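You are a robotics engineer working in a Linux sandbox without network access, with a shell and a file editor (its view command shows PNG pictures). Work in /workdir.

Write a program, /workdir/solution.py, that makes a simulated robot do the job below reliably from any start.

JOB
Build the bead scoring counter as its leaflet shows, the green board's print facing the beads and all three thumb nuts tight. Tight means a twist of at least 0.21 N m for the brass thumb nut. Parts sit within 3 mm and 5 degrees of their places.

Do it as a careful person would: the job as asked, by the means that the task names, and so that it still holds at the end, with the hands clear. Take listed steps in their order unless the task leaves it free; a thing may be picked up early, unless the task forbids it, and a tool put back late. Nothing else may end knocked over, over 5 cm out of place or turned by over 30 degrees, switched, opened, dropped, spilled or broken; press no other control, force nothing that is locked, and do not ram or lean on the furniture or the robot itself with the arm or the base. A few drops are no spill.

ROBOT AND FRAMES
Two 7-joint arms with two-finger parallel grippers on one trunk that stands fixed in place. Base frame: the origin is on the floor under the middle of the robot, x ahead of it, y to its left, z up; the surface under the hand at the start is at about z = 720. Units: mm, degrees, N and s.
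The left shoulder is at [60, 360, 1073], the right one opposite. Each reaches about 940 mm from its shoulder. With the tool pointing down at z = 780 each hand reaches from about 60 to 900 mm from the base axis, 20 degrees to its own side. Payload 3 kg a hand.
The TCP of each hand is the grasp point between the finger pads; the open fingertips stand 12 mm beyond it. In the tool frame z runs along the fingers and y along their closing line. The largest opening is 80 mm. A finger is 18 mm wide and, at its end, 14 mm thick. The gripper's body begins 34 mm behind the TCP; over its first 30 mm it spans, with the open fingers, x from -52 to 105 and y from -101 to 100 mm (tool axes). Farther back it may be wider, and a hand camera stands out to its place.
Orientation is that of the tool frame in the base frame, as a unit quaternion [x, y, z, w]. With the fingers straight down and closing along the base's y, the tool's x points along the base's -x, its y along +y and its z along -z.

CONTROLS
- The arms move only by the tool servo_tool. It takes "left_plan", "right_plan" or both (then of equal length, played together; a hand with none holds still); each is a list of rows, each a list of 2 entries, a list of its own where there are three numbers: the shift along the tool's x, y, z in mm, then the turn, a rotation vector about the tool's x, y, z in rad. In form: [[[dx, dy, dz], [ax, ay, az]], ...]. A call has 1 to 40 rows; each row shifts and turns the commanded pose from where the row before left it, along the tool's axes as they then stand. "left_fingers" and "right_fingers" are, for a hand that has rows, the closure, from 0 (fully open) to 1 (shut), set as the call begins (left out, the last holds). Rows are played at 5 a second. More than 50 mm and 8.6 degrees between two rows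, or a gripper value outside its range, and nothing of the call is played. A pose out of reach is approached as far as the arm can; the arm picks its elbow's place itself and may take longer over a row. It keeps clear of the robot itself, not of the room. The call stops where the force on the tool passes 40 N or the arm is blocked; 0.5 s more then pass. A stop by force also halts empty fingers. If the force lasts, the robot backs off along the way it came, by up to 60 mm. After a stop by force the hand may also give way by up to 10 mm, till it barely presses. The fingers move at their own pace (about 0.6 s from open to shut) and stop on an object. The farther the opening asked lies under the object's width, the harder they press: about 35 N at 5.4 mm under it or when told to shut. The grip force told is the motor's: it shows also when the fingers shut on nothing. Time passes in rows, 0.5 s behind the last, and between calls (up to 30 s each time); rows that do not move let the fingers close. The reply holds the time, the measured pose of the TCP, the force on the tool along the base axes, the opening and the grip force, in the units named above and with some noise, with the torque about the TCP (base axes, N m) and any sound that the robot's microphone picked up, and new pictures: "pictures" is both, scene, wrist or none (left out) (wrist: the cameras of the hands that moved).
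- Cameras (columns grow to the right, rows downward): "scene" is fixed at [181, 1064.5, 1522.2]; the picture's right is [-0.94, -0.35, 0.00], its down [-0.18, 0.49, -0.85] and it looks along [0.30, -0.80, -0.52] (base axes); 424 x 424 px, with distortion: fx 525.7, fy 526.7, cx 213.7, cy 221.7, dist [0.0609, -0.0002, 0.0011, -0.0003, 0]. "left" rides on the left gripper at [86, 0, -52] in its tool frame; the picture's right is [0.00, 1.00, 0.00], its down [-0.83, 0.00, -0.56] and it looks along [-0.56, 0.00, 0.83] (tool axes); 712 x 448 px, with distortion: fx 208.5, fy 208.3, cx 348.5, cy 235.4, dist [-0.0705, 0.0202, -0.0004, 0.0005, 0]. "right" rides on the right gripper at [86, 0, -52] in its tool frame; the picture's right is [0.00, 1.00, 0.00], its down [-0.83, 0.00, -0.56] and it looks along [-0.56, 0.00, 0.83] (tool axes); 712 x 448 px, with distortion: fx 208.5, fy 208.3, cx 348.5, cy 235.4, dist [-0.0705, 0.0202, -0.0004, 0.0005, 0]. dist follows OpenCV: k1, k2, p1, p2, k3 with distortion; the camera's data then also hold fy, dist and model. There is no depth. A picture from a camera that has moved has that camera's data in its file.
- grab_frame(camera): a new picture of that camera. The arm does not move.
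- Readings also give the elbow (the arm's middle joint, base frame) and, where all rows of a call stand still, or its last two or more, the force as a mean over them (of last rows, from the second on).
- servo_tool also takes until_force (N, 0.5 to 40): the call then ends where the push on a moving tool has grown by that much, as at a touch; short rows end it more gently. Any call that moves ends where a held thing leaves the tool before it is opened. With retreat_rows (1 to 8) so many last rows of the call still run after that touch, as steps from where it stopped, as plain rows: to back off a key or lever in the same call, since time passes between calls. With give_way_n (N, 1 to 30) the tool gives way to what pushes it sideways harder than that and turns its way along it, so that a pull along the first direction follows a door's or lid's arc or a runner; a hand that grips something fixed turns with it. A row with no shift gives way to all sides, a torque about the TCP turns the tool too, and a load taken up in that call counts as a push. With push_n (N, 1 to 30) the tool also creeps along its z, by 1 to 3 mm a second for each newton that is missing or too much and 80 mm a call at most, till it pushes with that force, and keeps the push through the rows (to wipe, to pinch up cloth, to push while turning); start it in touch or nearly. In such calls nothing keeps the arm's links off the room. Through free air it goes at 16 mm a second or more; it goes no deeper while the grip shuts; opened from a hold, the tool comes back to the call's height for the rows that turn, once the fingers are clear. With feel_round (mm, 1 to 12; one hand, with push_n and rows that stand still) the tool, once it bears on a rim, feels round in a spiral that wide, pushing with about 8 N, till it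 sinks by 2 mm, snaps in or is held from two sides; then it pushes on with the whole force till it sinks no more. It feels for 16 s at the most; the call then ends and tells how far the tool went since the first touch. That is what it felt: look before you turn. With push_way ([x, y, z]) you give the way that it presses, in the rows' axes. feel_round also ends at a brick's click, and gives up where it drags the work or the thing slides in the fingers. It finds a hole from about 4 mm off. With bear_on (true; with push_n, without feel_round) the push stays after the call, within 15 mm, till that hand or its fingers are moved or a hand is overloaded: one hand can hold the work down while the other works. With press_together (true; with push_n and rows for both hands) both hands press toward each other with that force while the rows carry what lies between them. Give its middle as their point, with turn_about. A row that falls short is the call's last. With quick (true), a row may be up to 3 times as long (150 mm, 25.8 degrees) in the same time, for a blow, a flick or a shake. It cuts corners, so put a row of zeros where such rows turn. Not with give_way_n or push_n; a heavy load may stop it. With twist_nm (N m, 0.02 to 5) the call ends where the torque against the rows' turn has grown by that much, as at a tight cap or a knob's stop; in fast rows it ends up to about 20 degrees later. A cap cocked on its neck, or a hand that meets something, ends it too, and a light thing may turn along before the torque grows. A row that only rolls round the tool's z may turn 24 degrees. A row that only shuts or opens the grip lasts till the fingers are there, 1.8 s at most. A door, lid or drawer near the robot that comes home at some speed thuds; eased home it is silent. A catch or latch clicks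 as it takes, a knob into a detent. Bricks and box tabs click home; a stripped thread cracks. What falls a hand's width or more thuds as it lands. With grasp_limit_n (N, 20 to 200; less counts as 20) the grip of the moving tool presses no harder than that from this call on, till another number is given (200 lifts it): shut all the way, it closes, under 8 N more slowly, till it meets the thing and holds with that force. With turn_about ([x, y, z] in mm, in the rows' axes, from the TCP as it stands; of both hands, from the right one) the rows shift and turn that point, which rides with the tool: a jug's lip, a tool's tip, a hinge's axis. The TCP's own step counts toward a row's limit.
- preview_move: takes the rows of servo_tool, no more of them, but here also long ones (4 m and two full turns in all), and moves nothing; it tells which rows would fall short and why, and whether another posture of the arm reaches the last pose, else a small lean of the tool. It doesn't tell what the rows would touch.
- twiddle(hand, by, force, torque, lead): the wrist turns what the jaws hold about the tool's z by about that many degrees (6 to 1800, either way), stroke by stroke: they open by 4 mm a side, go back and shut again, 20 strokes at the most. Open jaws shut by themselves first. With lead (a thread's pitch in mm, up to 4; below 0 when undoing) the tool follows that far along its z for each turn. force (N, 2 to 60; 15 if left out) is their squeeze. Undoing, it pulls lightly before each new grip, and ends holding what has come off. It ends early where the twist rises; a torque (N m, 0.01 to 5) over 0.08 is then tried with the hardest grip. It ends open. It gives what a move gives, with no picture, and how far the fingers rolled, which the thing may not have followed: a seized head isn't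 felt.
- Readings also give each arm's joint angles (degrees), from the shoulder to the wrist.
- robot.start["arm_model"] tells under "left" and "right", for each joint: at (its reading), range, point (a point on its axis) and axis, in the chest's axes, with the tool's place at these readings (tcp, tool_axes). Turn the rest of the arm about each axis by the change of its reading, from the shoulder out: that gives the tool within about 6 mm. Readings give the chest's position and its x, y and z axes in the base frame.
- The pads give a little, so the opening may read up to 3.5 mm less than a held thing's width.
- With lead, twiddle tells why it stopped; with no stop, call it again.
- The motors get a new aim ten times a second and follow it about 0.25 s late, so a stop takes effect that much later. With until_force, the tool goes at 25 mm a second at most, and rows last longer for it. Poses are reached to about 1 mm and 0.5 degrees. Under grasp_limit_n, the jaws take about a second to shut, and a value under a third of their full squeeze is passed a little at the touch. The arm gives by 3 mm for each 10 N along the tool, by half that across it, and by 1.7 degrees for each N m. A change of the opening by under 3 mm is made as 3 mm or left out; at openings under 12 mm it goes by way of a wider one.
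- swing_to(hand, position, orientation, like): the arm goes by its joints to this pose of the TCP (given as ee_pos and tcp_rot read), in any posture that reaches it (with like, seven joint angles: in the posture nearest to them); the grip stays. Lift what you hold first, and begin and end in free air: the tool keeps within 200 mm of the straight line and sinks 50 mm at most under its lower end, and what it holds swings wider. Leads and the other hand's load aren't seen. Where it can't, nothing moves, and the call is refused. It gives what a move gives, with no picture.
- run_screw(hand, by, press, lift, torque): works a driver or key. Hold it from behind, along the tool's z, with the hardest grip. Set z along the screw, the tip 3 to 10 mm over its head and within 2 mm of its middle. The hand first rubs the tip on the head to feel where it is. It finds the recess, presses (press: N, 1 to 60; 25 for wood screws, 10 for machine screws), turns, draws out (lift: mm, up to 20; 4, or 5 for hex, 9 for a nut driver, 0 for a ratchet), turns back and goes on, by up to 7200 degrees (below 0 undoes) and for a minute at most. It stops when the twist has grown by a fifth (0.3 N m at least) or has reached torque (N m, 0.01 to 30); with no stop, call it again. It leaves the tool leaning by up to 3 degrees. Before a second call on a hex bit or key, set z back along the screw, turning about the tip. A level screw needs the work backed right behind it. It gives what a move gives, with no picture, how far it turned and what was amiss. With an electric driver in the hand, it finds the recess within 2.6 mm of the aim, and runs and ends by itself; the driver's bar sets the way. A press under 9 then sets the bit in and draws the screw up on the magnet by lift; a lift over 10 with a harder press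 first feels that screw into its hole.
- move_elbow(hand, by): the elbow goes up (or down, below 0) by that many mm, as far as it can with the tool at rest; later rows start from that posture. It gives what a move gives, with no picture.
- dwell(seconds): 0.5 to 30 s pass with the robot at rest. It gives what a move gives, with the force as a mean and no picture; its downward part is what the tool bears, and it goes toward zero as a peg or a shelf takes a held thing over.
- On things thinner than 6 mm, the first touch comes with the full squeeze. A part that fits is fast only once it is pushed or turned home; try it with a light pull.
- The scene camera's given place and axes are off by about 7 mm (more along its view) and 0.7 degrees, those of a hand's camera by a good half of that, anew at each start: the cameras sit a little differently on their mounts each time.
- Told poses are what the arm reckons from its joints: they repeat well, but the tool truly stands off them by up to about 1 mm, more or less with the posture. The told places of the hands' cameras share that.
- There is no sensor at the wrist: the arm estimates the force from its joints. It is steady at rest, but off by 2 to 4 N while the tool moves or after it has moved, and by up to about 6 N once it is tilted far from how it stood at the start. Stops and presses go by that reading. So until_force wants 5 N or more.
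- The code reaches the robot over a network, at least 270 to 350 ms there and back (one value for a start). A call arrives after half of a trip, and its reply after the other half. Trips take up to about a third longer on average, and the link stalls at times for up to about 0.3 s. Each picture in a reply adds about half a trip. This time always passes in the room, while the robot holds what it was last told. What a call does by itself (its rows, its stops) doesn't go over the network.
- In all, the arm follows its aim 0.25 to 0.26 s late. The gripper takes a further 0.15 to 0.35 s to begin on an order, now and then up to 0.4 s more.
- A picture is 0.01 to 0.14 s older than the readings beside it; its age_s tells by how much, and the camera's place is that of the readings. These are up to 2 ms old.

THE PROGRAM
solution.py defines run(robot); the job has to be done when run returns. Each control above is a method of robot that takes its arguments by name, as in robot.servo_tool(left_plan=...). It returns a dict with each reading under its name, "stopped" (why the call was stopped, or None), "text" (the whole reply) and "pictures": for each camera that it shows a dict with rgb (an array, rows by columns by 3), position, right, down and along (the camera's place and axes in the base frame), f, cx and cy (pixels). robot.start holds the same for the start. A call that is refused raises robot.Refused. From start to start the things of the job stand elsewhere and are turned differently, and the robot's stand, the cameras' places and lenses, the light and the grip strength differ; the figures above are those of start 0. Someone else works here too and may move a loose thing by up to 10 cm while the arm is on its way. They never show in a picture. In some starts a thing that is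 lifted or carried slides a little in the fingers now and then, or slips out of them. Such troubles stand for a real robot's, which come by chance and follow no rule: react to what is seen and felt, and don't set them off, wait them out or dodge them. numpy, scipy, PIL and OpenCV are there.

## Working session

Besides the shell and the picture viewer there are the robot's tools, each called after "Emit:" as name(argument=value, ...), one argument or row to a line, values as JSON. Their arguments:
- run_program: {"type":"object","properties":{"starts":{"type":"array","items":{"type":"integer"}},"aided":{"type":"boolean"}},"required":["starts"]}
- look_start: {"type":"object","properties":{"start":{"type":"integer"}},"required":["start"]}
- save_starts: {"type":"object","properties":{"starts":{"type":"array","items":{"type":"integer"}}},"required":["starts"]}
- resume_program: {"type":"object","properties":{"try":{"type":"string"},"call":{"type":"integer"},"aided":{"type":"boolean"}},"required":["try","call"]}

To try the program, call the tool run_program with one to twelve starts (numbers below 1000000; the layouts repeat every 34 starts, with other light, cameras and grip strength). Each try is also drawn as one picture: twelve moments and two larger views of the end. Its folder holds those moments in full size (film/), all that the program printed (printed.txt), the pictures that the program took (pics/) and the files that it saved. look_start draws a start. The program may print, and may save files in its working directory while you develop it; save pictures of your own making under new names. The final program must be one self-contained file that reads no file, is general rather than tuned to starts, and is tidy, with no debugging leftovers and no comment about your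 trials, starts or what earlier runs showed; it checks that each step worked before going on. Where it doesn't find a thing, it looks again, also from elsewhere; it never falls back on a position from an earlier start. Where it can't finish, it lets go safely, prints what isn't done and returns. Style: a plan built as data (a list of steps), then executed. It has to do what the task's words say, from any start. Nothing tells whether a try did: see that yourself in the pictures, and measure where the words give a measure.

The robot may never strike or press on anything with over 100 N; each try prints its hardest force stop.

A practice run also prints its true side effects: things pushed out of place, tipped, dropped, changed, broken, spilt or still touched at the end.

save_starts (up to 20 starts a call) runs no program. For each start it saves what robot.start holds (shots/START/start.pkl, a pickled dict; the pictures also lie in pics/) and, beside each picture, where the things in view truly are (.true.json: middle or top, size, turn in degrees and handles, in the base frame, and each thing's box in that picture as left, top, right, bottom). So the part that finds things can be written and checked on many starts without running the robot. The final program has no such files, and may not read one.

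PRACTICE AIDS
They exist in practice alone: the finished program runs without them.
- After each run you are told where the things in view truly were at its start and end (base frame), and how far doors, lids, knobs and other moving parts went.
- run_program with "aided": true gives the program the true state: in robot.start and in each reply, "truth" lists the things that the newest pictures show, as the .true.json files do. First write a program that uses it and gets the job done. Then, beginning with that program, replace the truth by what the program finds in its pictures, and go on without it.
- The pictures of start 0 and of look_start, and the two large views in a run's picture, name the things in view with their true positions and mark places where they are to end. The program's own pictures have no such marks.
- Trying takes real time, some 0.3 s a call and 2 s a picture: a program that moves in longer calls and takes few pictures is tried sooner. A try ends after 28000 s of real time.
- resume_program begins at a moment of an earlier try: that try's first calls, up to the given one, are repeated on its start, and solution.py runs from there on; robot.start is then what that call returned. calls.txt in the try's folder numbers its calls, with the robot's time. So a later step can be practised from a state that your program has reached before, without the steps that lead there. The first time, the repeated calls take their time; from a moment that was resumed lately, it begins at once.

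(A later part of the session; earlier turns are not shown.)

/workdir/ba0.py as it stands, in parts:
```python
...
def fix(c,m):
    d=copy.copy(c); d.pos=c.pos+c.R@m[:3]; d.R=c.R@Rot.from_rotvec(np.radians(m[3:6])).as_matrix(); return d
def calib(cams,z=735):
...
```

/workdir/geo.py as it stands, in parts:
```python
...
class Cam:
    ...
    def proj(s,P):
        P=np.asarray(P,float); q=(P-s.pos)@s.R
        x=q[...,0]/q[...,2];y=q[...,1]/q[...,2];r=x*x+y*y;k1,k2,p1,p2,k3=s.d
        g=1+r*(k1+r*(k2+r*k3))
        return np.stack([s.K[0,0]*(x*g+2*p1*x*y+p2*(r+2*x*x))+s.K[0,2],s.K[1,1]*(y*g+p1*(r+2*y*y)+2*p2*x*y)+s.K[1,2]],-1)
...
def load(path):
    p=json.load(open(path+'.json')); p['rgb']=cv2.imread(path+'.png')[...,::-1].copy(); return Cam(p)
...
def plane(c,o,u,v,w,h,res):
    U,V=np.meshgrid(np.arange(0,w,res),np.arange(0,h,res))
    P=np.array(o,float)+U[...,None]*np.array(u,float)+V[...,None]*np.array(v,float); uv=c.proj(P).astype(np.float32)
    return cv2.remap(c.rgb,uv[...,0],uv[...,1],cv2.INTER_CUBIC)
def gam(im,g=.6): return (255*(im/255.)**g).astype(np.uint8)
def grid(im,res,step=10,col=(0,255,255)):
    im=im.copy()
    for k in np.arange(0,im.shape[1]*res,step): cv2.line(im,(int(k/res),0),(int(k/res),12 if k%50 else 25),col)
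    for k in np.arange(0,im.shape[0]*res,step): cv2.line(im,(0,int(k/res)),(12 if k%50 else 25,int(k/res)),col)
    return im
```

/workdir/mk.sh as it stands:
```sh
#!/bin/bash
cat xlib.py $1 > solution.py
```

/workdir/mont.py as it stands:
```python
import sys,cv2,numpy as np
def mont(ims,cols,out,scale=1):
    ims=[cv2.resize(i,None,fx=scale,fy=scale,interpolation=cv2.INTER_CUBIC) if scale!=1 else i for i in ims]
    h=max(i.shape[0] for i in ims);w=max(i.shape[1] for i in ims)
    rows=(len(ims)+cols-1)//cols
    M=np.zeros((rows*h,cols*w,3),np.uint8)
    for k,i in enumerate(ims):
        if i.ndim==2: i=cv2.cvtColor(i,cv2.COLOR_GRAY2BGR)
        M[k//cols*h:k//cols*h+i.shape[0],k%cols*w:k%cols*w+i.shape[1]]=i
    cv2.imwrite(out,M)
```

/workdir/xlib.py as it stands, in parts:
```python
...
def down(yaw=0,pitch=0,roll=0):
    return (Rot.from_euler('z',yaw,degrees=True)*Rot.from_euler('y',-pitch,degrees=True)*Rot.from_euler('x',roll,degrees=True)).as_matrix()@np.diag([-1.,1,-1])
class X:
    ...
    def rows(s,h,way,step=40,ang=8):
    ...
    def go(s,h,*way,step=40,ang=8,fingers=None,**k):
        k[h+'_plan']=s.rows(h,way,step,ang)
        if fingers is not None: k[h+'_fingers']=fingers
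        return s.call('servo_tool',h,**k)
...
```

View /workdir/v/a.png

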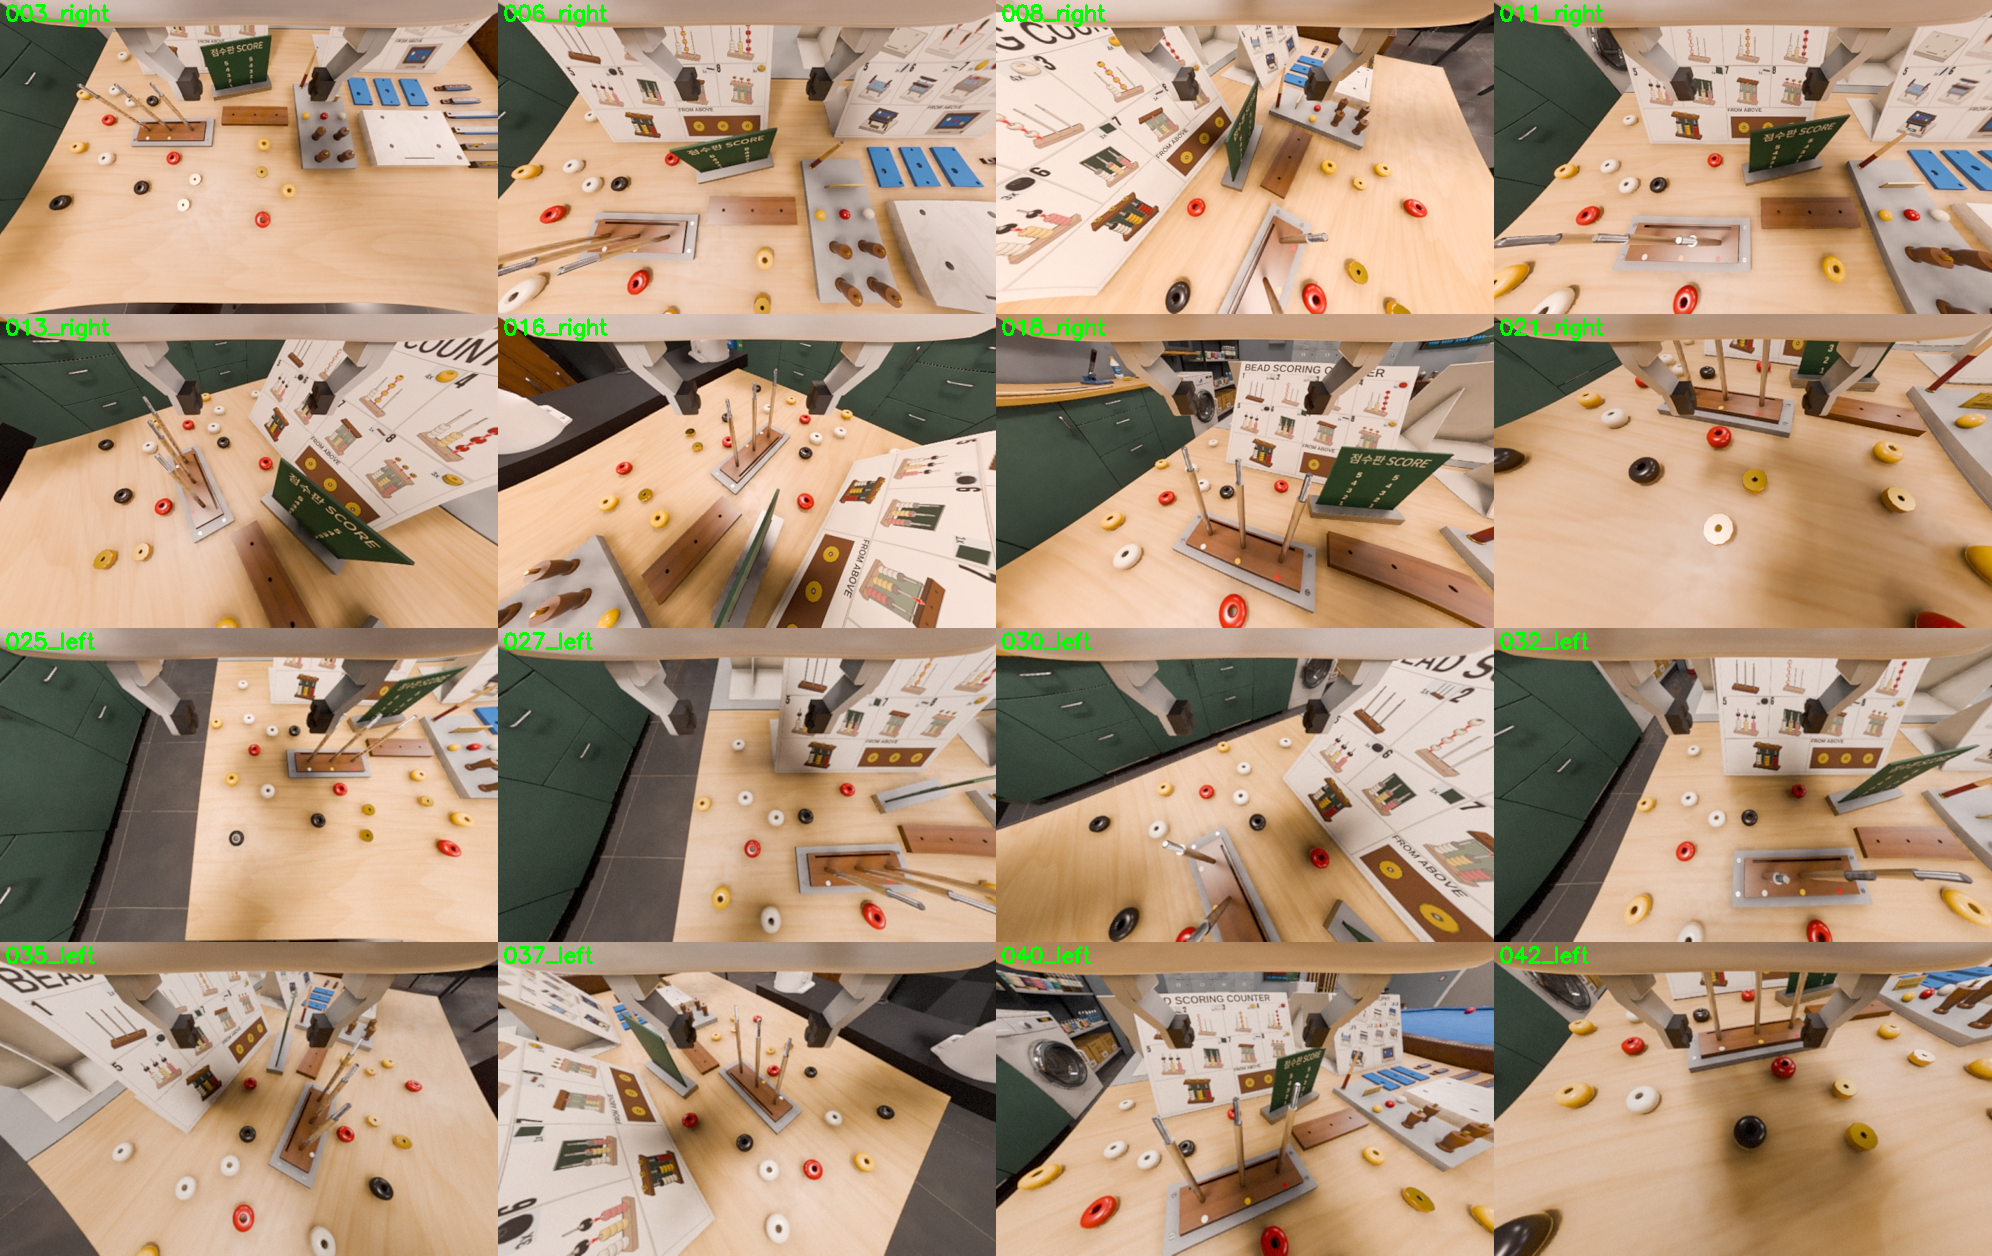

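```bash
cd /workdir; cat > t1.py <<'E'
from ba0 import *
import time
CR=np.array([[0,1,0],[-0.8273,0,-0.5618],[-0.5618,0,0.8273]]).T
ims=[]
for s in (1,7,13,16):
  for h in ('right','left'):
    cams=[load(f[:-4]) for f in sorted(glob.glob(f'runs/012_start{s}/pics/*{h}.png'))]
    t=time.time()
    m=calib(cams,725); m2=calib(cams[:-1],725); 
    c=copy.copy(cams[1]); c.pos=np.array([86,0,-52.]); c.R=CR
    for mm in (m,):
        d=fix(c,mm)
        ims.append(np.vstack([grid(gam(plane(d,[9,y0,-15],[0,1,0],[0,0,1],30,30,.125)),.125)[...,::-1] for y0 in (-60,30)]))
    # bead check
    print(s,h,time.time()-t,'tcp px',fix(c,m).proj([0,0,0]),fix(c,m2).proj([0,0,0]))
mont(ims,8,'v/a.png')
E
python3 t1.py; python3 -c "
from geo import *
from scipy.spatial.transform import Rotation as Rot
import glob
for s in (1,7):
  L=pickle.load(open(f'runs/012_start{s}/log.pkl','rb'))
  fs=sorted(glob.glob(f'runs/012_start{s}/pics/*t.png'))[2:]
  for (h,r,e),f in list(zip(L,fs))[::3]:
    c=load(f[:-4]);R=Rot.from_quat(r[h+'_tcp_rot']).as_matrix()
    print(R.T@(c.pos-r[h+'_ee_pos']),np.round(R.T@c.R[:,2]*1000))
"
```

```text
544 [-7.35 -3.96 -5.23 -0.09 -0.04  0.23] 0.22298916673778874 [0.26 0.5  0.43 0.05 0.04 0.03]
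523 [-7.38 -4.05 -5.17 -0.1  -0.03  0.24] 0.21843295536413504 [0.27 0.51 0.44 0.05 0.04 0.03]
1 right 2.7948083877563477 tcp px [364.66 332.38] [364.73 332.57]
623 [-0.16 -0.08 -0.5  -0.07  0.17  0.12] 0.21256094267744371 [0.22 0.53 0.49 0.04 0.03 0.04]
613 [-0.21 -0.2  -0.45 -0.08  0.18  0.1 ] 0.21017574848368442 [0.22 0.53 0.49 0.04 0.03 0.04]
1 left 1.884376049041748 tcp px [348.46 329.06] [348.51 329.32]
792 [-0.89  3.6   2.42 -0.33  0.18 -0.27] 0.19043396626365033 [0.17 0.4  0.33 0.04 0.03 0.03]
753 [-0.85  3.5   2.43 -0.35  0.18 -0.27] 0.1861036287022219 [0.17 0.42 0.35 0.04 0.03 0.04]
7 right 2.2955589294433594 tcp px [349.51 322.67] [349.42 322.85]
764 [-3.03  2.94 -5.32  0.08  0.15 -0.08] 0.20423611151298393 [0.17 0.38 0.34 0.04 0.03 0.03]
715 [-2.97  2.82 -5.18  0.08  0.15 -0.1 ] 0.19291999236088386 [0.18 0.42 0.36 0.04 0.03 0.03]
7 left 2.357198715209961 tcp px [354.34 318.81] [354.19 319.2 ]
586 [ 1.39 -3.47 -3.09  0.44 -0.13  0.1 ] 0.1899337901065774 [0.22 0.41 0.39 0.04 0.03 0.04]
563 [ 1.38 -3.56 -3.04  0.44 -0.13  0.11] 0.18362711464049486 [0.22 0.46 0.41 0.05 0.03 0.05]
13 right 2.3908631801605225 tcp px [346.15 335.87] [346.19 336.1 ]
641 [-1.48  0.92 -2.1  -0.26 -0.05  0.32] 0.1933112110918823 [0.19 0.38 0.41 0.04 0.03 0.04]
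616 [-1.47  0.9  -2.04 -0.25 -0.04  0.29] 0.18576612771420975 [0.2  0.39 0.42 0.04 0.03 0.04]
13 left 2.2062790393829346 tcp px [352.45 324.52] [352.38 324.68]
559 [-2.35  0.1  -0.03 -0.31 -0.24 -0.05] 0.2639890685845172 [0.27 0.47 0.4  0.05 0.04 0.03]
532 [-2.26  0.16 -0.07 -0.31 -0.25 -0.06] 0.2599790112692442 [0.28 0.49 0.42 0.05 0.04 0.04]
16 right 2.3445348739624023 tcp px [354.56 328.09] [354.39 327.93]
635 [ 1.36  1.1   6.88  0.02  0.05 -0.23] 0.23789014152022916 [0.18 0.59 0.55 0.05 0.03 0.05]
620 [ 1.35  0.98  6.94  0.02  0.06 -0.24] 0.23830432224216994 [0.18 0.59 0.55 0.05 0.03 0.05]
16 left 2.052611827850342 tcp px [344.64 334.59] [344.61 334.92]
[ 86.43   0.66 -52.81] [-565.    1.  825.]
[ 86.49   1.16 -53.07] [-563.   -3.  826.]
[ 86.2    0.26 -53.32] [-564.    1.  826.]
[ 87.33   0.73 -51.99] [-564.    0.  826.]
[ 86.53   1.02 -51.88] [-562.    1.  827.]
[ 86.24   1.29 -52.25] [-563.    1.  827.]
[ 86.69   0.97 -52.64] [-560.   -5.  828.]
[ 86.9    0.67 -52.4 ] [-561.   -3.  828.]
[ 86.09   0.12 -53.12] [-561.    5.  828.]
[ 86.61   1.22 -51.87] [-561.    0.  828.]
[ 86.52   0.84 -51.95] [-562.    3.  827.]
[ 85.71   0.86 -51.91] [-561.    0.  828.]/workdir/geo.py:23: RuntimeWarning: overflow encountered in cast
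  P=np.stack([X,Y,np.full(X.shape,z)],-1); uv=s.proj(P).astype(np.float32)
```

View /workdir/v/a.png

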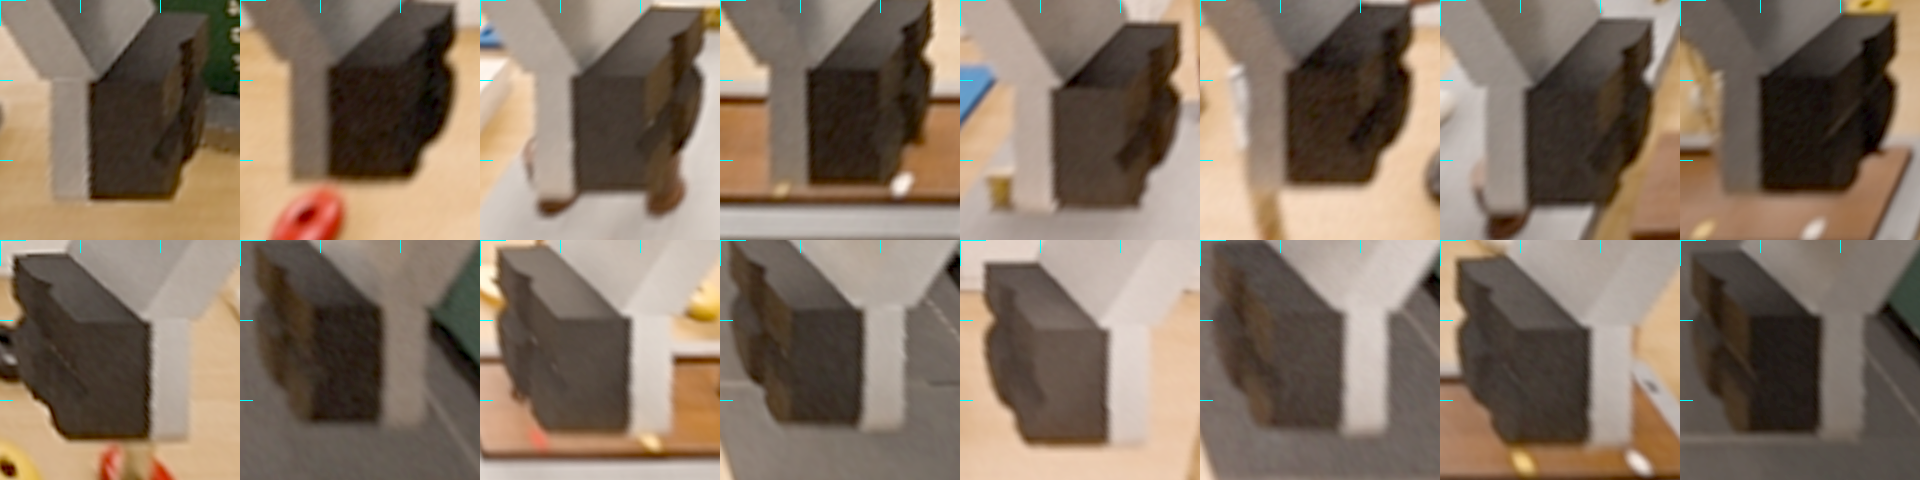

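```bash
cd /workdir; python3 -c "
from geo import *
from scipy.spatial.transform import Rotation as Rot
for s in (0,1,2,3,4,5,7,13,16):
  d=pickle.load(open(f'shots/{s}/start.pkl','rb'))
  for h in ('right','left'):
    c=Cam(d['pictures'][h]);R=Rot.from_quat(d[h+'_tcp_rot']).as_matrix()
    print(s,h,R.T@(c.pos-d[h+'_ee_pos']),np.round(R.T@c.R[:,2]*1000),np.round(R.T@c.R[:,0]*1000),c.K[[0,1,0,1],[0,1,2,2]],c.d[:2]*100,c.rgb.shape)
"
```

```text
0 right [ 86.39   0.33 -53.37] [-562.   -0.  827.] [   0. 1000.    0.] [208.5 208.3 348.5 235.4] [-7.05  2.02] (448, 712, 3)
0 left [ 86.6   1.4 -51.9] [-562.   -1.  827.] [  -1. 1000.    0.] [208.5 208.3 348.5 235.4] [-7.05  2.02] (448, 712, 3)
1 right [ 86.3   0.5 -53. ] [-563.    1.  826.] [   1. 1000.   -1.] [208.5 208.3 348.5 235.4] [-7.05  2.02] (448, 712, 3)
1 left [ 86.61   1.25 -51.8 ] [-564.    1.  826.] [   1. 1000.   -0.] [208.5 208.3 348.5 235.4] [-7.05  2.02] (448, 712, 3)
2 right [ 86.2    0.49 -53.3 ] [-563.    1.  827.] [  -0. 1000.   -1.] [208.5 208.3 348.5 235.4] [-7.05  2.02] (448, 712, 3)
2 left [ 86.5   1.  -52. ] [-563.   -0.  827.] [  -0. 1000.   -0.] [208.5 208.3 348.5 235.4] [-7.05  2.02] (448, 712, 3)
3 right [ 86.4   0.5 -53.1] [-564.    0.  826.] [  -1. 1000.   -1.] [208.5 208.3 348.5 235.4] [-7.05  2.02] (448, 712, 3)
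3 left [ 89.2   0.8 -50. ] [-563.    1.  826.] [  -1. 1000.   -2.] [208.5 208.3 348.5 235.4] [-7.05  2.02] (448, 712, 3)
4 right [ 86.6   0.5 -53.1] [-564.    0.  826.] [   1. 1000.    0.] [208.5 208.3 348.5 235.4] [-7.05  2.02] (448, 712, 3)
4 left [ 86.6   1.2 -52.1] [-563.    0.  826.] [   1. 1000.    0.] [208.5 208.3 348.5 235.4] [-7.05  2.02] (448, 712, 3)
5 right [ 87.8   0.7 -51.8] [-561.    0.  828.] [  -0. 1000.   -1.] [208.5 208.3 348.5 235.4] [-7.05  2.02] (448, 712, 3)
5 left [ 86.4   1.1 -51.7] [-562.    0.  827.] [  -1. 1000.   -1.] [208.5 208.3 348.5 235.4] [-7.05  2.02] (448, 712, 3)
7 right [ 86.5   0.4 -53.1] [-561.    0.  828.] [   0. 1000.   -0.] [208.5 208.3 348.5 235.4] [-7.05  2.02] (448, 712, 3)
7 left [ 86.5    1.17 -51.6 ] [-561.   -1.  828.] [   0. 1000.    1.] [208.5 208.3 348.5 235.4] [-7.05  2.02] (448, 712, 3)
13 right [ 86.3   0.6 -53.2] [-562.    0.  827.] [  -0. 1000.   -0.] [208.5 208.3 348.5 235.4] [-7.05  2.02] (448, 712, 3)
13 left [ 86.5    1.03 -52.1 ] [-562.    1.  827.] [   1. 1000.   -0.] [208.5 208.3 348.5 235.4] [-7.05  2.02] (448, 712, 3)
16 right [ 86.5   0.6 -53.2] [-562.    1.  827.] [   2. 1000.    0.] [208.5 208.3 348.5 235.4] [-7.05  2.02] (448, 712, 3)
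16 left [ 86.6   1.3 -52. ] [-562.   -0.  827.] [   0. 1000.    1.] [208.5 208.3 348.5 235.4] [-7.05  2.02] (448, 712, 3)
```

```bash
cd /workdir
cat > e11.py <<'E'
def run(robot):
    x=X(robot); x.show=lambda *a:None; log=[]
    park={h:([430,430*s,1020],down(0)) for h,s in (('left',1),('right',-1))}
    def look(h,p,R):
        r=x.go(h,(p,R),(p,R),(p,R),step=48,ang=8.4,pictures='wrist')
        log.append((h,{k:v for k,v in x.r.items() if k not in('pictures','truth')},{k:v for k,v in r['pictures'][h].items() if k!='rgb'}))
    x.go('left',park['left'],step=48)
    for h,s in (('right',-1),('left',1)):
        look(h,[500,220*s,1020],down(0,-15))
        look(h,[730,220*s,1000],down(0,-10))
        look(h,[690,100*s,990],down(60*s,0))
        look(h,[690,100*s,990],down(-60*s,0))
        look(h,[690,100*s,990],down(-130*s,0))
        look(h,[600,0,980],down(-20*s,20))
        look(h,[540,30*s,1000],down(0,-15))
        x.go(h,park[h],step=48)
    pickle.dump(log,open('log.pkl','wb'))
E
./mk.sh e11.py
```

```text
(no output)
```

Emit:
run_program(
  starts=[0,1,2,3,5,7,8,12,13,16,19,24],
)

```text
start 0: the program ran to its end; ended at 52 s after 17 calls; force stops 0; side effects: none; picture: runs/013_start0/film.png
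truly, at the start (base frame, mm): white score bead middle [602.0, 223.0, 730.0], turned 18.0 degrees; white score bead middle [438.0, 64.0, 730.0], turned -150.0 degrees; white score bead middle [780.0, 88.0, 730.0], turned -118.0 degrees; white score bead middle [750.0, 1.0, 730.0], turned -81.0 degrees; black score bead middle [548.0, 147.0, 730.0], turned -44.0 degrees; yellow score bead middle [571.0, -113.0, 730.0], turned 28.0 degrees; yellow score bead middle [722.0, -75.0, 730.0], turned -163.0 degrees; yellow score bead middle [485.0, 161.0, 730.0], turned -172.0 degrees; yellow score bead middle [668.0, 239.0, 730.0], turned 15.0 degrees; black score bead middle [539.0, -8.0, 730.0], turned 22.0 degrees; red score bead middle [858.0, 298.0, 730.0], turned -164.0 degrees; red score bead middle [777.0, 193.0, 730.0], turned -141.0 degrees; red score bead middle [448.0, -163.0, 730.0], turned -84.0 degrees; red score bead middle [668.0, 162.0, 730.0], turned 43.0 degrees; black score bead middle [785.0, 317.0, 730.0], turned 65.0 degrees; green back board middle [773.0, -231.0, 803.0], turned -89.0 degrees
truly, at the end (base frame, mm): white score bead middle [602.0, 223.0, 730.0], turned 18.0 degrees; white score bead middle [438.0, 64.0, 730.0], turned -150.0 degrees; white score bead middle [780.0, 88.0, 730.0], turned -118.0 degrees; white score bead middle [750.0, 1.0, 730.0], turned -81.0 degrees; black score bead middle [548.0, 147.0, 730.0], turned -44.0 degrees; yellow score bead middle [571.0, -113.0, 730.0], turned 28.0 degrees; yellow score bead middle [722.0, -75.0, 730.0], turned -163.0 degrees; yellow score bead middle [485.0, 161.0, 730.0], turned -172.0 degrees; yellow score bead middle [668.0, 239.0, 730.0], turned 15.0 degrees; black score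 bead middle [539.0, -8.0, 730.0], turned 22.0 degrees; red score bead middle [858.0, 298.0, 730.0], turned -164.0 degrees; red score bead middle [777.0, 193.0, 730.0], turned -141.0 degrees; red score bead middle [448.0, -163.0, 730.0], turned -84.0 degrees; red score bead middle [668.0, 162.0, 730.0], turned 43.0 degrees; black score bead middle [785.0, 317.0, 730.0], turned 65.0 degrees; green back board middle [773.0, -231.0, 803.0], turned -89.0 degrees

start 1: the program ran to its end; ended at 53 s after 17 calls; force stops 0; side effects: none; picture: runs/013_start1/film.png
truly, at the start (base frame, mm): white score bead middle [764.0, -166.0, 730.0], turned -102.0 degrees; white score bead middle [592.0, 54.0, 730.0], turned -70.0 degrees; white score bead middle [656.0, 124.0, 730.0], turned 88.0 degrees; white score bead middle [796.0, 160.0, 730.0], turned 40.0 degrees; black score bead middle [516.0, -139.0, 730.0], turned -153.0 degrees; yellow score bead middle [701.0, -163.0, 730.0], turned 48.0 degrees; yellow score bead middle [462.0, -383.0, 730.0], turned -43.0 degrees; yellow score bead middle [527.0, 29.0, 730.0], turned 168.0 degrees; yellow score bead middle [687.0, -67.0, 730.0], turned -34.0 degrees; black score bead middle [457.0, -21.0, 730.0], turned -35.0 degrees; red score bead middle [684.0, 1.0, 730.0], turned 82.0 degrees; red score bead middle [380.0, 161.0, 730.0], turned -76.0 degrees; red score bead middle [539.0, -356.0, 730.0], turned 3.0 degrees; red score bead middle [338.0, -15.0, 730.0], turned 88.0 degrees; black score bead middle [764.0, -34.0, 730.0], turned -148.0 degrees; green back board middle [769.0, -367.0, 803.0], turned -79.0 degrees
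truly, at the end (base frame, mm): white score bead middle [764.0, -166.0, 730.0], turned -102.0 degrees; white score bead middle [592.0, 54.0, 730.0], turned -70.0 degrees; white score bead middle [656.0, 124.0, 730.0], turned 88.0 degrees; white score bead middle [796.0, 160.0, 730.0], turned 40.0 degrees; black score bead middle [516.0, -139.0, 730.0], turned -153.0 degrees; yellow score bead middle [701.0, -163.0, 730.0], turned 48.0 degrees; yellow score bead middle [462.0, -383.0, 730.0], turned -43.0 degrees; yellow score bead middle [527.0, 29.0, 730.0], turned 168.0 degrees; yellow score bead middle [687.0, -67.0, 730.0], turned -34.0 degrees; black score bead middle [457.0, -21.0, 730.0], turned -35.0 degrees; red score bead middle [684.0, 1.0, 730.0], turned 82.0 degrees; red score bead middle [380.0, 161.0, 730.0], turned -76.0 degrees; red score bead middle [539.0, -356.0, 730.0], turned 3.0 degrees; red score bead middle [338.0, -15.0, 730.0], turned 88.0 degrees; black score bead middle [764.0, -34.0, 730.0], turned -148.0 degrees; green back board middle [769.0, -367.0, 803.0], turned -79.0 degrees

start 2: the program ran to its end; ended at 52 s after 17 calls; force stops 0; side effects: none; picture: runs/013_start2/film.png
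truly, at the start (base frame, mm): white score bead middle [631.0, 133.0, 730.0], turned -102.0 degrees; white score bead middle [522.0, 158.0, 730.0], turned 115.0 degrees; white score bead middle [745.0, -106.0, 730.0], turned 150.0 degrees; white score bead middle [773.0, 85.0, 730.0], turned -83.0 degrees; black score bead middle [419.0, 19.0, 730.0], turned -61.0 degrees; yellow score bead middle [681.0, -82.0, 730.0], turned -157.0 degrees; yellow score bead middle [358.0, -237.0, 730.0], turned 126.0 degrees; yellow score bead middle [365.0, 211.0, 730.0], turned 85.0 degrees; yellow score bead middle [674.0, 70.0, 730.0], turned 2.0 degrees; black score bead middle [461.0, -160.0, 730.0], turned -124.0 degrees; red score bead middle [512.0, 17.0, 730.0], turned 160.0 degrees; red score bead middle [752.0, 182.0, 730.0], turned -133.0 degrees; red score bead middle [483.0, -224.0, 730.0], turned 141.0 degrees; red score bead middle [745.0, 24.0, 730.0], turned 21.0 degrees; black score bead middle [377.0, 94.0, 730.0], turned -129.0 degrees; green back board middle [759.0, -280.0, 803.0], turned -94.0 degrees
truly, at the end (base frame, mm): white score bead middle [631.0, 133.0, 730.0], turned -102.0 degrees; white score bead middle [522.0, 158.0, 730.0], turned 115.0 degrees; white score bead middle [745.0, -106.0, 730.0], turned 150.0 degrees; white score bead middle [773.0, 85.0, 730.0], turned -83.0 degrees; black score bead middle [419.0, 19.0, 730.0], turned -61.0 degrees; yellow score bead middle [681.0, -82.0, 730.0], turned -157.0 degrees; yellow score bead middle [358.0, -237.0, 730.0], turned 126.0 degrees; yellow score bead middle [365.0, 211.0, 730.0], turned 85.0 degrees; yellow score bead middle [674.0, 70.0, 730.0], turned 2.0 degrees; black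 score bead middle [461.0, -160.0, 730.0], turned -124.0 degrees; red score bead middle [512.0, 17.0, 730.0], turned 160.0 degrees; red score bead middle [752.0, 182.0, 730.0], turned -133.0 degrees; red score bead middle [483.0, -224.0, 730.0], turned 141.0 degrees; red score bead middle [745.0, 24.0, 730.0], turned 21.0 degrees; black score bead middle [377.0, 94.0, 730.0], turned -129.0 degrees; green back board middle [759.0, -280.0, 803.0], turned -94.0 degrees

start 3: the program ran to its end; ended at 53 s after 17 calls; force stops 0; side effects: none; picture: runs/013_start3/film.png
truly, at the start (base frame, mm): white score bead middle [617.0, 92.0, 730.0], turned 2.0 degrees; white score bead middle [465.0, -179.0, 730.0], turned 6.0 degrees; white score bead middle [683.0, -117.0, 730.0], turned 36.0 degrees; white score bead middle [358.0, -100.0, 730.0], turned -118.0 degrees; black score bead middle [700.0, -37.0, 730.0], turned -128.0 degrees; yellow score bead middle [766.0, -89.0, 730.0], turned -173.0 degrees; yellow score bead middle [333.0, -194.0, 730.0], turned 92.0 degrees; yellow score bead middle [337.0, 135.0, 730.0], turned -126.0 degrees; yellow score bead middle [689.0, 224.0, 730.0], turned 85.0 degrees; black score bead middle [616.0, 160.0, 730.0], turned 178.0 degrees; red score bead middle [799.0, 145.0, 730.0], turned -98.0 degrees; red score bead middle [359.0, 56.0, 730.0], turned -65.0 degrees; red score bead middle [415.0, -289.0, 730.0], turned 175.0 degrees; red score bead middle [703.0, 55.0, 730.0], turned -104.0 degrees; black score bead middle [427.0, 6.0, 730.0], turned -48.0 degrees; green back board middle [772.0, -312.0, 803.0], turned -80.0 degrees
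truly, at the end (base frame, mm): white score bead middle [617.0, 92.0, 730.0], turned 2.0 degrees; white score bead middle [465.0, -179.0, 730.0], turned 6.0 degrees; white score bead middle [683.0, -117.0, 730.0], turned 36.0 degrees; white score bead middle [358.0, -100.0, 730.0], turned -118.0 degrees; black score bead middle [700.0, -37.0, 730.0], turned -128.0 degrees; yellow score bead middle [766.0, -89.0, 730.0], turned -173.0 degrees; yellow score bead middle [333.0, -194.0, 730.0], turned 92.0 degrees; yellow score bead middle [337.0, 135.0, 730.0], turned -126.0 degrees; yellow score bead middle [689.0, 224.0, 730.0], turned 85.0 degrees; black score bead middle [616.0, 160.0, 730.0], turned 178.0 degrees; red score bead middle [799.0, 145.0, 730.0], turned -98.0 degrees; red score bead middle [359.0, 56.0, 730.0], turned -65.0 degrees; red score bead middle [415.0, -289.0, 730.0], turned 175.0 degrees; red score bead middle [703.0, 55.0, 730.0], turned -104.0 degrees; black score bead middle [427.0, 6.0, 730.0], turned -48.0 degrees; green back board middle [772.0, -312.0, 803.0], turned -80.0 degrees

start 5: the program ran to its end; ended at 53 s after 17 calls; force stops 0; side effects: none; picture: runs/013_start5/film.png
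truly, at the start (base frame, mm): white score bead middle [743.0, -80.0, 730.0], turned 146.0 degrees; white score bead middle [455.0, 233.0, 730.0], turned 174.0 degrees; white score bead middle [776.0, 131.0, 730.0], turned 19.0 degrees; white score bead middle [679.0, 72.0, 730.0], turned 96.0 degrees; black score bead middle [471.0, 29.0, 730.0], turned -114.0 degrees; yellow score bead middle [506.0, -155.0, 730.0], turned 1.0 degrees; yellow score bead middle [459.0, -233.0, 730.0], turned 45.0 degrees; yellow score bead middle [680.0, 156.0, 730.0], turned 15.0 degrees; yellow score bead middle [679.0, 9.0, 730.0], turned 52.0 degrees; black score bead middle [406.0, -21.0, 730.0], turned 37.0 degrees; red score bead middle [796.0, 226.0, 730.0], turned 14.0 degrees; red score bead middle [590.0, 97.0, 730.0], turned -50.0 degrees; red score bead middle [421.0, -336.0, 730.0], turned 70.0 degrees; red score bead middle [785.0, -215.0, 730.0], turned 125.0 degrees; black score bead middle [572.0, 228.0, 730.0], turned 119.0 degrees; green back board middle [707.0, -327.0, 803.0], turned -91.0 degrees
truly, at the end (base frame, mm): white score bead middle [743.0, -80.0, 730.0], turned 146.0 degrees; white score bead middle [455.0, 233.0, 730.0], turned 174.0 degrees; white score bead middle [776.0, 131.0, 730.0], turned 19.0 degrees; white score bead middle [679.0, 72.0, 730.0], turned 96.0 degrees; black score bead middle [471.0, 29.0, 730.0], turned -114.0 degrees; yellow score bead middle [506.0, -155.0, 730.0], turned 1.0 degrees; yellow score bead middle [459.0, -233.0, 730.0], turned 45.0 degrees; yellow score bead middle [680.0, 156.0, 730.0], turned 15.0 degrees; yellow score bead middle [679.0, 9.0, 730.0], turned 52.0 degrees; black score bead middle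 [406.0, -21.0, 730.0], turned 37.0 degrees; red score bead middle [796.0, 226.0, 730.0], turned 14.0 degrees; red score bead middle [590.0, 97.0, 730.0], turned -50.0 degrees; red score bead middle [421.0, -336.0, 730.0], turned 70.0 degrees; black score bead middle [572.0, 228.0, 730.0], turned 119.0 degrees; green back board middle [707.0, -327.0, 803.0], turned -91.0 degrees; wooden end bar middle [622.0, -322.0, 727.0], turned 101.0 degrees

start 7: the program ran to its end; ended at 53 s after 17 calls; force stops 0; side effects: none; picture: runs/013_start7/film.png
truly, at the start (base frame, mm): white score bead middle [505.0, 0.0, 730.0], turned -124.0 degrees; white score bead middle [615.0, -5.0, 730.0], turned 96.0 degrees; white score bead middle [490.0, 226.0, 730.0], turned 165.0 degrees; white score bead middle [722.0, 169.0, 730.0], turned 114.0 degrees; black score bead middle [761.0, 306.0, 730.0], turned -173.0 degrees; yellow score bead middle [849.0, -51.0, 730.0], turned -104.0 degrees; yellow score bead middle [543.0, -263.0, 730.0], turned 16.0 degrees; yellow score bead middle [553.0, 195.0, 730.0], turned 64.0 degrees; yellow score bead middle [781.0, 118.0, 730.0], turned 81.0 degrees; black score bead middle [577.0, 104.0, 730.0], turned 138.0 degrees; red score bead middle [416.0, 175.0, 730.0], turned 3.0 degrees; red score bead middle [598.0, 286.0, 730.0], turned -122.0 degrees; red score bead middle [606.0, -166.0, 730.0], turned -172.0 degrees; red score bead middle [833.0, 248.0, 730.0], turned -58.0 degrees; black score bead middle [712.0, 228.0, 730.0], turned 5.0 degrees; green back board middle [864.0, -215.0, 803.0], turned -75.0 degrees
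truly, at the end (base frame, mm): white score bead middle [505.0, 0.0, 730.0], turned -124.0 degrees; white score bead middle [615.0, -5.0, 730.0], turned 96.0 degrees; white score bead middle [490.0, 226.0, 730.0], turned 165.0 degrees; white score bead middle [722.0, 169.0, 730.0], turned 114.0 degrees; black score bead middle [761.0, 306.0, 730.0], turned -173.0 degrees; yellow score bead middle [849.0, -51.0, 730.0], turned -104.0 degrees; yellow score bead middle [543.0, -263.0, 730.0], turned 16.0 degrees; yellow score bead middle [553.0, 195.0, 730.0], turned 64.0 degrees; yellow score bead middle [781.0, 118.0, 730.0], turned 81.0 degrees; black score bead middle [577.0, 104.0, 730.0], turned 138.0 degrees; red score bead middle [416.0, 175.0, 730.0], turned 3.0 degrees; red score bead middle [598.0, 286.0, 730.0], turned -122.0 degrees; red score bead middle [606.0, -166.0, 730.0], turned -172.0 degrees; red score bead middle [833.0, 248.0, 730.0], turned -58.0 degrees; black score bead middle [712.0, 228.0, 730.0], turned 5.0 degrees; green back board middle [864.0, -215.0, 803.0], turned -75.0 degrees

start 8: the program ran to its end; ended at 52 s after 17 calls; force stops 0; side effects: none; picture: runs/013_start8/film.png
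truly, at the start (base frame, mm): white score bead middle [742.0, 296.0, 730.0], turned -12.0 degrees; white score bead middle [589.0, 179.0, 730.0], turned 170.0 degrees; white score bead middle [774.0, 207.0, 730.0], turned -106.0 degrees; white score bead middle [677.0, 207.0, 730.0], turned 21.0 degrees; black score bead middle [679.0, 117.0, 730.0], turned 69.0 degrees; yellow score bead middle [497.0, 77.0, 730.0], turned -87.0 degrees; yellow score bead middle [298.0, -164.0, 730.0], turned 24.0 degrees; yellow score bead middle [517.0, 8.0, 730.0], turned 137.0 degrees; yellow score bead middle [834.0, 289.0, 730.0], turned 106.0 degrees; black score bead middle [470.0, 186.0, 730.0], turned -156.0 degrees; red score bead middle [403.0, 309.0, 730.0], turned -86.0 degrees; red score bead middle [605.0, 294.0, 730.0], turned 44.0 degrees; red score bead middle [766.0, 132.0, 730.0], turned -110.0 degrees; red score bead middle [587.0, -130.0, 730.0], turned 58.0 degrees; black score bead middle [678.0, 300.0, 730.0], turned 50.0 degrees; green back board middle [738.0, -217.0, 803.0], turned -81.0 degrees
truly, at the end (base frame, mm): white score bead middle [742.0, 296.0, 730.0], turned -12.0 degrees; white score bead middle [589.0, 179.0, 730.0], turned 170.0 degrees; white score bead middle [774.0, 207.0, 730.0], turned -106.0 degrees; white score bead middle [677.0, 207.0, 730.0], turned 21.0 degrees; black score bead middle [679.0, 117.0, 730.0], turned 69.0 degrees; yellow score bead middle [497.0, 77.0, 730.0], turned -87.0 degrees; yellow score bead middle [298.0, -164.0, 730.0], turned 24.0 degrees; yellow score bead middle [517.0, 8.0, 730.0], turned 137.0 degrees; yellow score bead middle [834.0, 289.0, 730.0], turned 106.0 degrees; black score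 bead middle [470.0, 186.0, 730.0], turned -156.0 degrees; red score bead middle [403.0, 309.0, 730.0], turned -86.0 degrees; red score bead middle [605.0, 294.0, 730.0], turned 44.0 degrees; red score bead middle [766.0, 132.0, 730.0], turned -110.0 degrees; red score bead middle [587.0, -130.0, 730.0], turned 58.0 degrees; black score bead middle [678.0, 300.0, 730.0], turned 50.0 degrees; green back board middle [738.0, -217.0, 803.0], turned -81.0 degrees

start 12: the program ran to its end; ended at 54 s after 17 calls; force stops 0; side effects: none; picture: runs/013_start12/film.png
truly, at the start (base frame, mm): white score bead middle [521.0, -42.0, 730.0], turned 149.0 degrees; white score bead middle [386.0, 7.0, 730.0], turned -116.0 degrees; white score bead middle [600.0, 208.0, 730.0], turned 22.0 degrees; white score bead middle [756.0, 147.0, 730.0], turned -21.0 degrees; black score bead middle [700.0, -33.0, 730.0], turned 158.0 degrees; yellow score bead middle [511.0, 31.0, 730.0], turned 35.0 degrees; yellow score bead middle [535.0, -235.0, 730.0], turned -40.0 degrees; yellow score bead middle [532.0, 175.0, 730.0], turned -79.0 degrees; yellow score bead middle [677.0, 177.0, 730.0], turned 75.0 degrees; black score bead middle [504.0, 242.0, 730.0], turned -24.0 degrees; red score bead middle [367.0, 98.0, 730.0], turned -4.0 degrees; red score bead middle [594.0, 322.0, 730.0], turned -98.0 degrees; red score bead middle [682.0, 103.0, 730.0], turned -51.0 degrees; red score bead middle [431.0, 131.0, 730.0], turned 176.0 degrees; black score bead middle [762.0, -5.0, 730.0], turned -23.0 degrees; green back board middle [784.0, -140.0, 803.0], turned -87.0 degrees
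truly, at the end (base frame, mm): white score bead middle [521.0, -42.0, 730.0], turned 149.0 degrees; white score bead middle [386.0, 7.0, 730.0], turned -116.0 degrees; white score bead middle [600.0, 208.0, 730.0], turned 22.0 degrees; white score bead middle [756.0, 147.0, 730.0], turned -21.0 degrees; black score bead middle [700.0, -33.0, 730.0], turned 158.0 degrees; yellow score bead middle [511.0, 31.0, 730.0], turned 35.0 degrees; yellow score bead middle [535.0, -235.0, 730.0], turned -40.0 degrees; yellow score bead middle [532.0, 175.0, 730.0], turned -79.0 degrees; yellow score bead middle [677.0, 177.0, 730.0], turned 75.0 degrees; black score bead middle [504.0, 242.0, 730.0], turned -24.0 degrees; red score bead middle [367.0, 98.0, 730.0], turned -4.0 degrees; red score bead middle [594.0, 322.0, 730.0], turned -98.0 degrees; red score bead middle [682.0, 103.0, 730.0], turned -51.0 degrees; red score bead middle [431.0, 131.0, 730.0], turned 176.0 degrees; black score bead middle [762.0, -5.0, 730.0], turned -23.0 degrees; green back board middle [784.0, -140.0, 803.0], turned -87.0 degrees

start 13: the program ran to its end; ended at 54 s after 17 calls; force stops 0; side effects: none; picture: runs/013_start13/film.png
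truly, at the start (base frame, mm): white score bead middle [905.0, 257.0, 730.0], turned -152.0 degrees; white score bead middle [750.0, 236.0, 730.0], turned -170.0 degrees; white score bead middle [520.0, 187.0, 730.0], turned 19.0 degrees; white score bead middle [704.0, 166.0, 730.0], turned -44.0 degrees; black score bead middle [706.0, 98.0, 730.0], turned -138.0 degrees; yellow score bead middle [441.0, -302.0, 730.0], turned 18.0 degrees; yellow score bead middle [561.0, -243.0, 730.0], turned -96.0 degrees; yellow score bead middle [554.0, 280.0, 730.0], turned -139.0 degrees; yellow score bead middle [736.0, 335.0, 730.0], turned -88.0 degrees; black score bead middle [408.0, 263.0, 730.0], turned -164.0 degrees; red score bead middle [640.0, 220.0, 730.0], turned -166.0 degrees; red score bead middle [523.0, -5.0, 730.0], turned 85.0 degrees; red score bead middle [377.0, -238.0, 730.0], turned 162.0 degrees; red score bead middle [770.0, -20.0, 730.0], turned 173.0 degrees; black score bead middle [445.0, 66.0, 730.0], turned -67.0 degrees; green back board middle [750.0, -179.0, 803.0], turned -77.0 degrees
truly, at the end (base frame, mm): white score bead middle [905.0, 257.0, 730.0], turned -152.0 degrees; white score bead middle [750.0, 236.0, 730.0], turned -170.0 degrees; white score bead middle [520.0, 187.0, 730.0], turned 19.0 degrees; white score bead middle [704.0, 166.0, 730.0], turned -44.0 degrees; black score bead middle [706.0, 98.0, 730.0], turned -138.0 degrees; yellow score bead middle [441.0, -302.0, 730.0], turned 18.0 degrees; yellow score bead middle [561.0, -243.0, 730.0], turned -96.0 degrees; yellow score bead middle [554.0, 280.0, 730.0], turned -139.0 degrees; yellow score bead middle [736.0, 335.0, 730.0], turned -88.0 degrees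; black score bead middle [408.0, 263.0, 730.0], turned -164.0 degrees; red score bead middle [640.0, 220.0, 730.0], turned -166.0 degrees; red score bead middle [523.0, -5.0, 730.0], turned 85.0 degrees; red score bead middle [377.0, -238.0, 730.0], turned 162.0 degrees; red score bead middle [770.0, -20.0, 730.0], turned 173.0 degrees; black score bead middle [445.0, 66.0, 730.0], turned -67.0 degrees; green back board middle [750.0, -179.0, 803.0], turned -77.0 degrees

start 16: the program ran to its end; ended at 53 s after 17 calls; force stops 0; side effects: none; picture: runs/013_start16/film.png
truly, at the start (base frame, mm): white score bead middle [782.0, -109.0, 730.0], turned -81.0 degrees; white score bead middle [472.0, 209.0, 730.0], turned -77.0 degrees; white score bead middle [861.0, 43.0, 730.0], turned -176.0 degrees; white score bead middle [779.0, 72.0, 730.0], turned -36.0 degrees; black score bead middle [530.0, -8.0, 730.0], turned 150.0 degrees; yellow score bead middle [541.0, -297.0, 730.0], turned -12.0 degrees; yellow score bead middle [513.0, -175.0, 730.0], turned 147.0 degrees; yellow score bead middle [863.0, -42.0, 730.0], turned 28.0 degrees; yellow score bead middle [580.0, -74.0, 730.0], turned -64.0 degrees; black score bead middle [715.0, 110.0, 730.0], turned 71.0 degrees; red score bead middle [683.0, 186.0, 730.0], turned 56.0 degrees; red score bead middle [615.0, 263.0, 730.0], turned 107.0 degrees; red score bead middle [634.0, -193.0, 730.0], turned 173.0 degrees; red score bead middle [599.0, 51.0, 730.0], turned -3.0 degrees; black score bead middle [611.0, 162.0, 730.0], turned -5.0 degrees; green back board middle [846.0, -251.0, 803.0], turned -103.0 degrees
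truly, at the end (base frame, mm): white score bead middle [782.0, -109.0, 730.0], turned -81.0 degrees; white score bead middle [472.0, 209.0, 730.0], turned -77.0 degrees; white score bead middle [861.0, 43.0, 730.0], turned -176.0 degrees; white score bead middle [779.0, 72.0, 730.0], turned -36.0 degrees; black score bead middle [530.0, -8.0, 730.0], turned 150.0 degrees; yellow score bead middle [541.0, -297.0, 730.0], turned -12.0 degrees; yellow score bead middle [513.0, -175.0, 730.0], turned 147.0 degrees; yellow score bead middle [863.0, -42.0, 730.0], turned 28.0 degrees; yellow score bead middle [580.0, -74.0, 730.0], turned -64.0 degrees; black score bead middle [715.0, 110.0, 730.0], turned 71.0 degrees; red score bead middle [683.0, 186.0, 730.0], turned 56.0 degrees; red score bead middle [615.0, 263.0, 730.0], turned 107.0 degrees; red score bead middle [634.0, -193.0, 730.0], turned 173.0 degrees; red score bead middle [599.0, 51.0, 730.0], turned -3.0 degrees; black score bead middle [611.0, 162.0, 730.0], turned -5.0 degrees; green back board middle [846.0, -251.0, 803.0], turned -103.0 degrees

start 19: the program ran to its end; ended at 52 s after 17 calls; force stops 0; side effects: none; picture: runs/013_start19/film.png
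truly, at the start (base frame, mm): white score bead middle [519.0, -123.0, 730.0], turned 77.0 degrees; white score bead middle [542.0, 73.0, 730.0], turned 19.0 degrees; white score bead middle [723.0, 46.0, 730.0], turned 38.0 degrees; white score bead middle [448.0, 40.0, 730.0], turned 37.0 degrees; black score bead middle [539.0, 151.0, 730.0], turned 171.0 degrees; yellow score bead middle [341.0, -292.0, 730.0], turned 8.0 degrees; yellow score bead middle [835.0, -102.0, 730.0], turned -48.0 degrees; yellow score bead middle [864.0, 86.0, 730.0], turned -63.0 degrees; yellow score bead middle [585.0, -1.0, 730.0], turned 51.0 degrees; black score bead middle [427.0, -110.0, 730.0], turned -154.0 degrees; red score bead middle [735.0, -30.0, 730.0], turned 117.0 degrees; red score bead middle [663.0, 148.0, 730.0], turned -57.0 degrees; red score bead middle [544.0, -241.0, 730.0], turned -175.0 degrees; red score bead middle [811.0, -33.0, 730.0], turned -6.0 degrees; black score bead middle [509.0, -43.0, 730.0], turned 167.0 degrees; green back board middle [796.0, -355.0, 803.0], turned -73.0 degrees
truly, at the end (base frame, mm): white score bead middle [519.0, -123.0, 730.0], turned 77.0 degrees; white score bead middle [542.0, 73.0, 730.0], turned 19.0 degrees; white score bead middle [723.0, 46.0, 730.0], turned 38.0 degrees; white score bead middle [448.0, 40.0, 730.0], turned 37.0 degrees; black score bead middle [539.0, 151.0, 730.0], turned 171.0 degrees; yellow score bead middle [341.0, -292.0, 730.0], turned 8.0 degrees; yellow score bead middle [835.0, -102.0, 730.0], turned -48.0 degrees; yellow score bead middle [864.0, 86.0, 730.0], turned -63.0 degrees; yellow score bead middle [585.0, -1.0, 730.0], turned 51.0 degrees; black score bead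 middle [427.0, -110.0, 730.0], turned -154.0 degrees; red score bead middle [735.0, -30.0, 730.0], turned 117.0 degrees; red score bead middle [663.0, 148.0, 730.0], turned -57.0 degrees; red score bead middle [544.0, -241.0, 730.0], turned -175.0 degrees; red score bead middle [811.0, -33.0, 730.0], turned -6.0 degrees; black score bead middle [509.0, -43.0, 730.0], turned 167.0 degrees; green back board middle [796.0, -355.0, 803.0], turned -73.0 degrees

start 24: the program ran to its end; ended at 52 s after 17 calls; force stops 0; side effects: none; picture: runs/013_start24/film.png
truly, at the start (base frame, mm): white score bead middle [666.0, 292.0, 730.0], turned 3.0 degrees; white score bead middle [727.0, 250.0, 730.0], turned 179.0 degrees; white score bead middle [452.0, 82.0, 730.0], turned 5.0 degrees; white score bead middle [766.0, -27.0, 730.0], turned 15.0 degrees; black score bead middle [506.0, -114.0, 730.0], turned -54.0 degrees; yellow score bead middle [728.0, -113.0, 730.0], turned -147.0 degrees; yellow score bead middle [482.0, -362.0, 730.0], turned -126.0 degrees; yellow score bead middle [739.0, 56.0, 730.0], turned 48.0 degrees; yellow score bead middle [899.0, 213.0, 730.0], turned -59.0 degrees; black score bead middle [610.0, 152.0, 730.0], turned 133.0 degrees; red score bead middle [814.0, 140.0, 730.0], turned -112.0 degrees; red score bead middle [544.0, 183.0, 730.0], turned -126.0 degrees; red score bead middle [519.0, -261.0, 730.0], turned 178.0 degrees; red score bead middle [821.0, -101.0, 730.0], turned -4.0 degrees; black score bead middle [499.0, -44.0, 730.0], turned -74.0 degrees; green back board middle [826.0, -281.0, 803.0], turned -85.0 degrees
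truly, at the end (base frame, mm): white score bead middle [666.0, 292.0, 730.0], turned 3.0 degrees; white score bead middle [727.0, 250.0, 730.0], turned 179.0 degrees; white score bead middle [452.0, 82.0, 730.0], turned 5.0 degrees; white score bead middle [766.0, -27.0, 730.0], turned 15.0 degrees; black score bead middle [506.0, -114.0, 730.0], turned -54.0 degrees; yellow score bead middle [728.0, -113.0, 730.0], turned -147.0 degrees; yellow score bead middle [482.0, -362.0, 730.0], turned -126.0 degrees; yellow score bead middle [739.0, 56.0, 730.0], turned 48.0 degrees; yellow score bead middle [899.0, 213.0, 730.0], turned -59.0 degrees; black score bead middle [610.0, 152.0, 730.0], turned 133.0 degrees; red score bead middle [814.0, 140.0, 730.0], turned -112.0 degrees; red score bead middle [544.0, 183.0, 730.0], turned -126.0 degrees; red score bead middle [519.0, -261.0, 730.0], turned 178.0 degrees; red score bead middle [821.0, -101.0, 730.0], turned -4.0 degrees; black score bead middle [499.0, -44.0, 730.0], turned -74.0 degrees; green back board middle [826.0, -281.0, 803.0], turned -85.0 degrees
```

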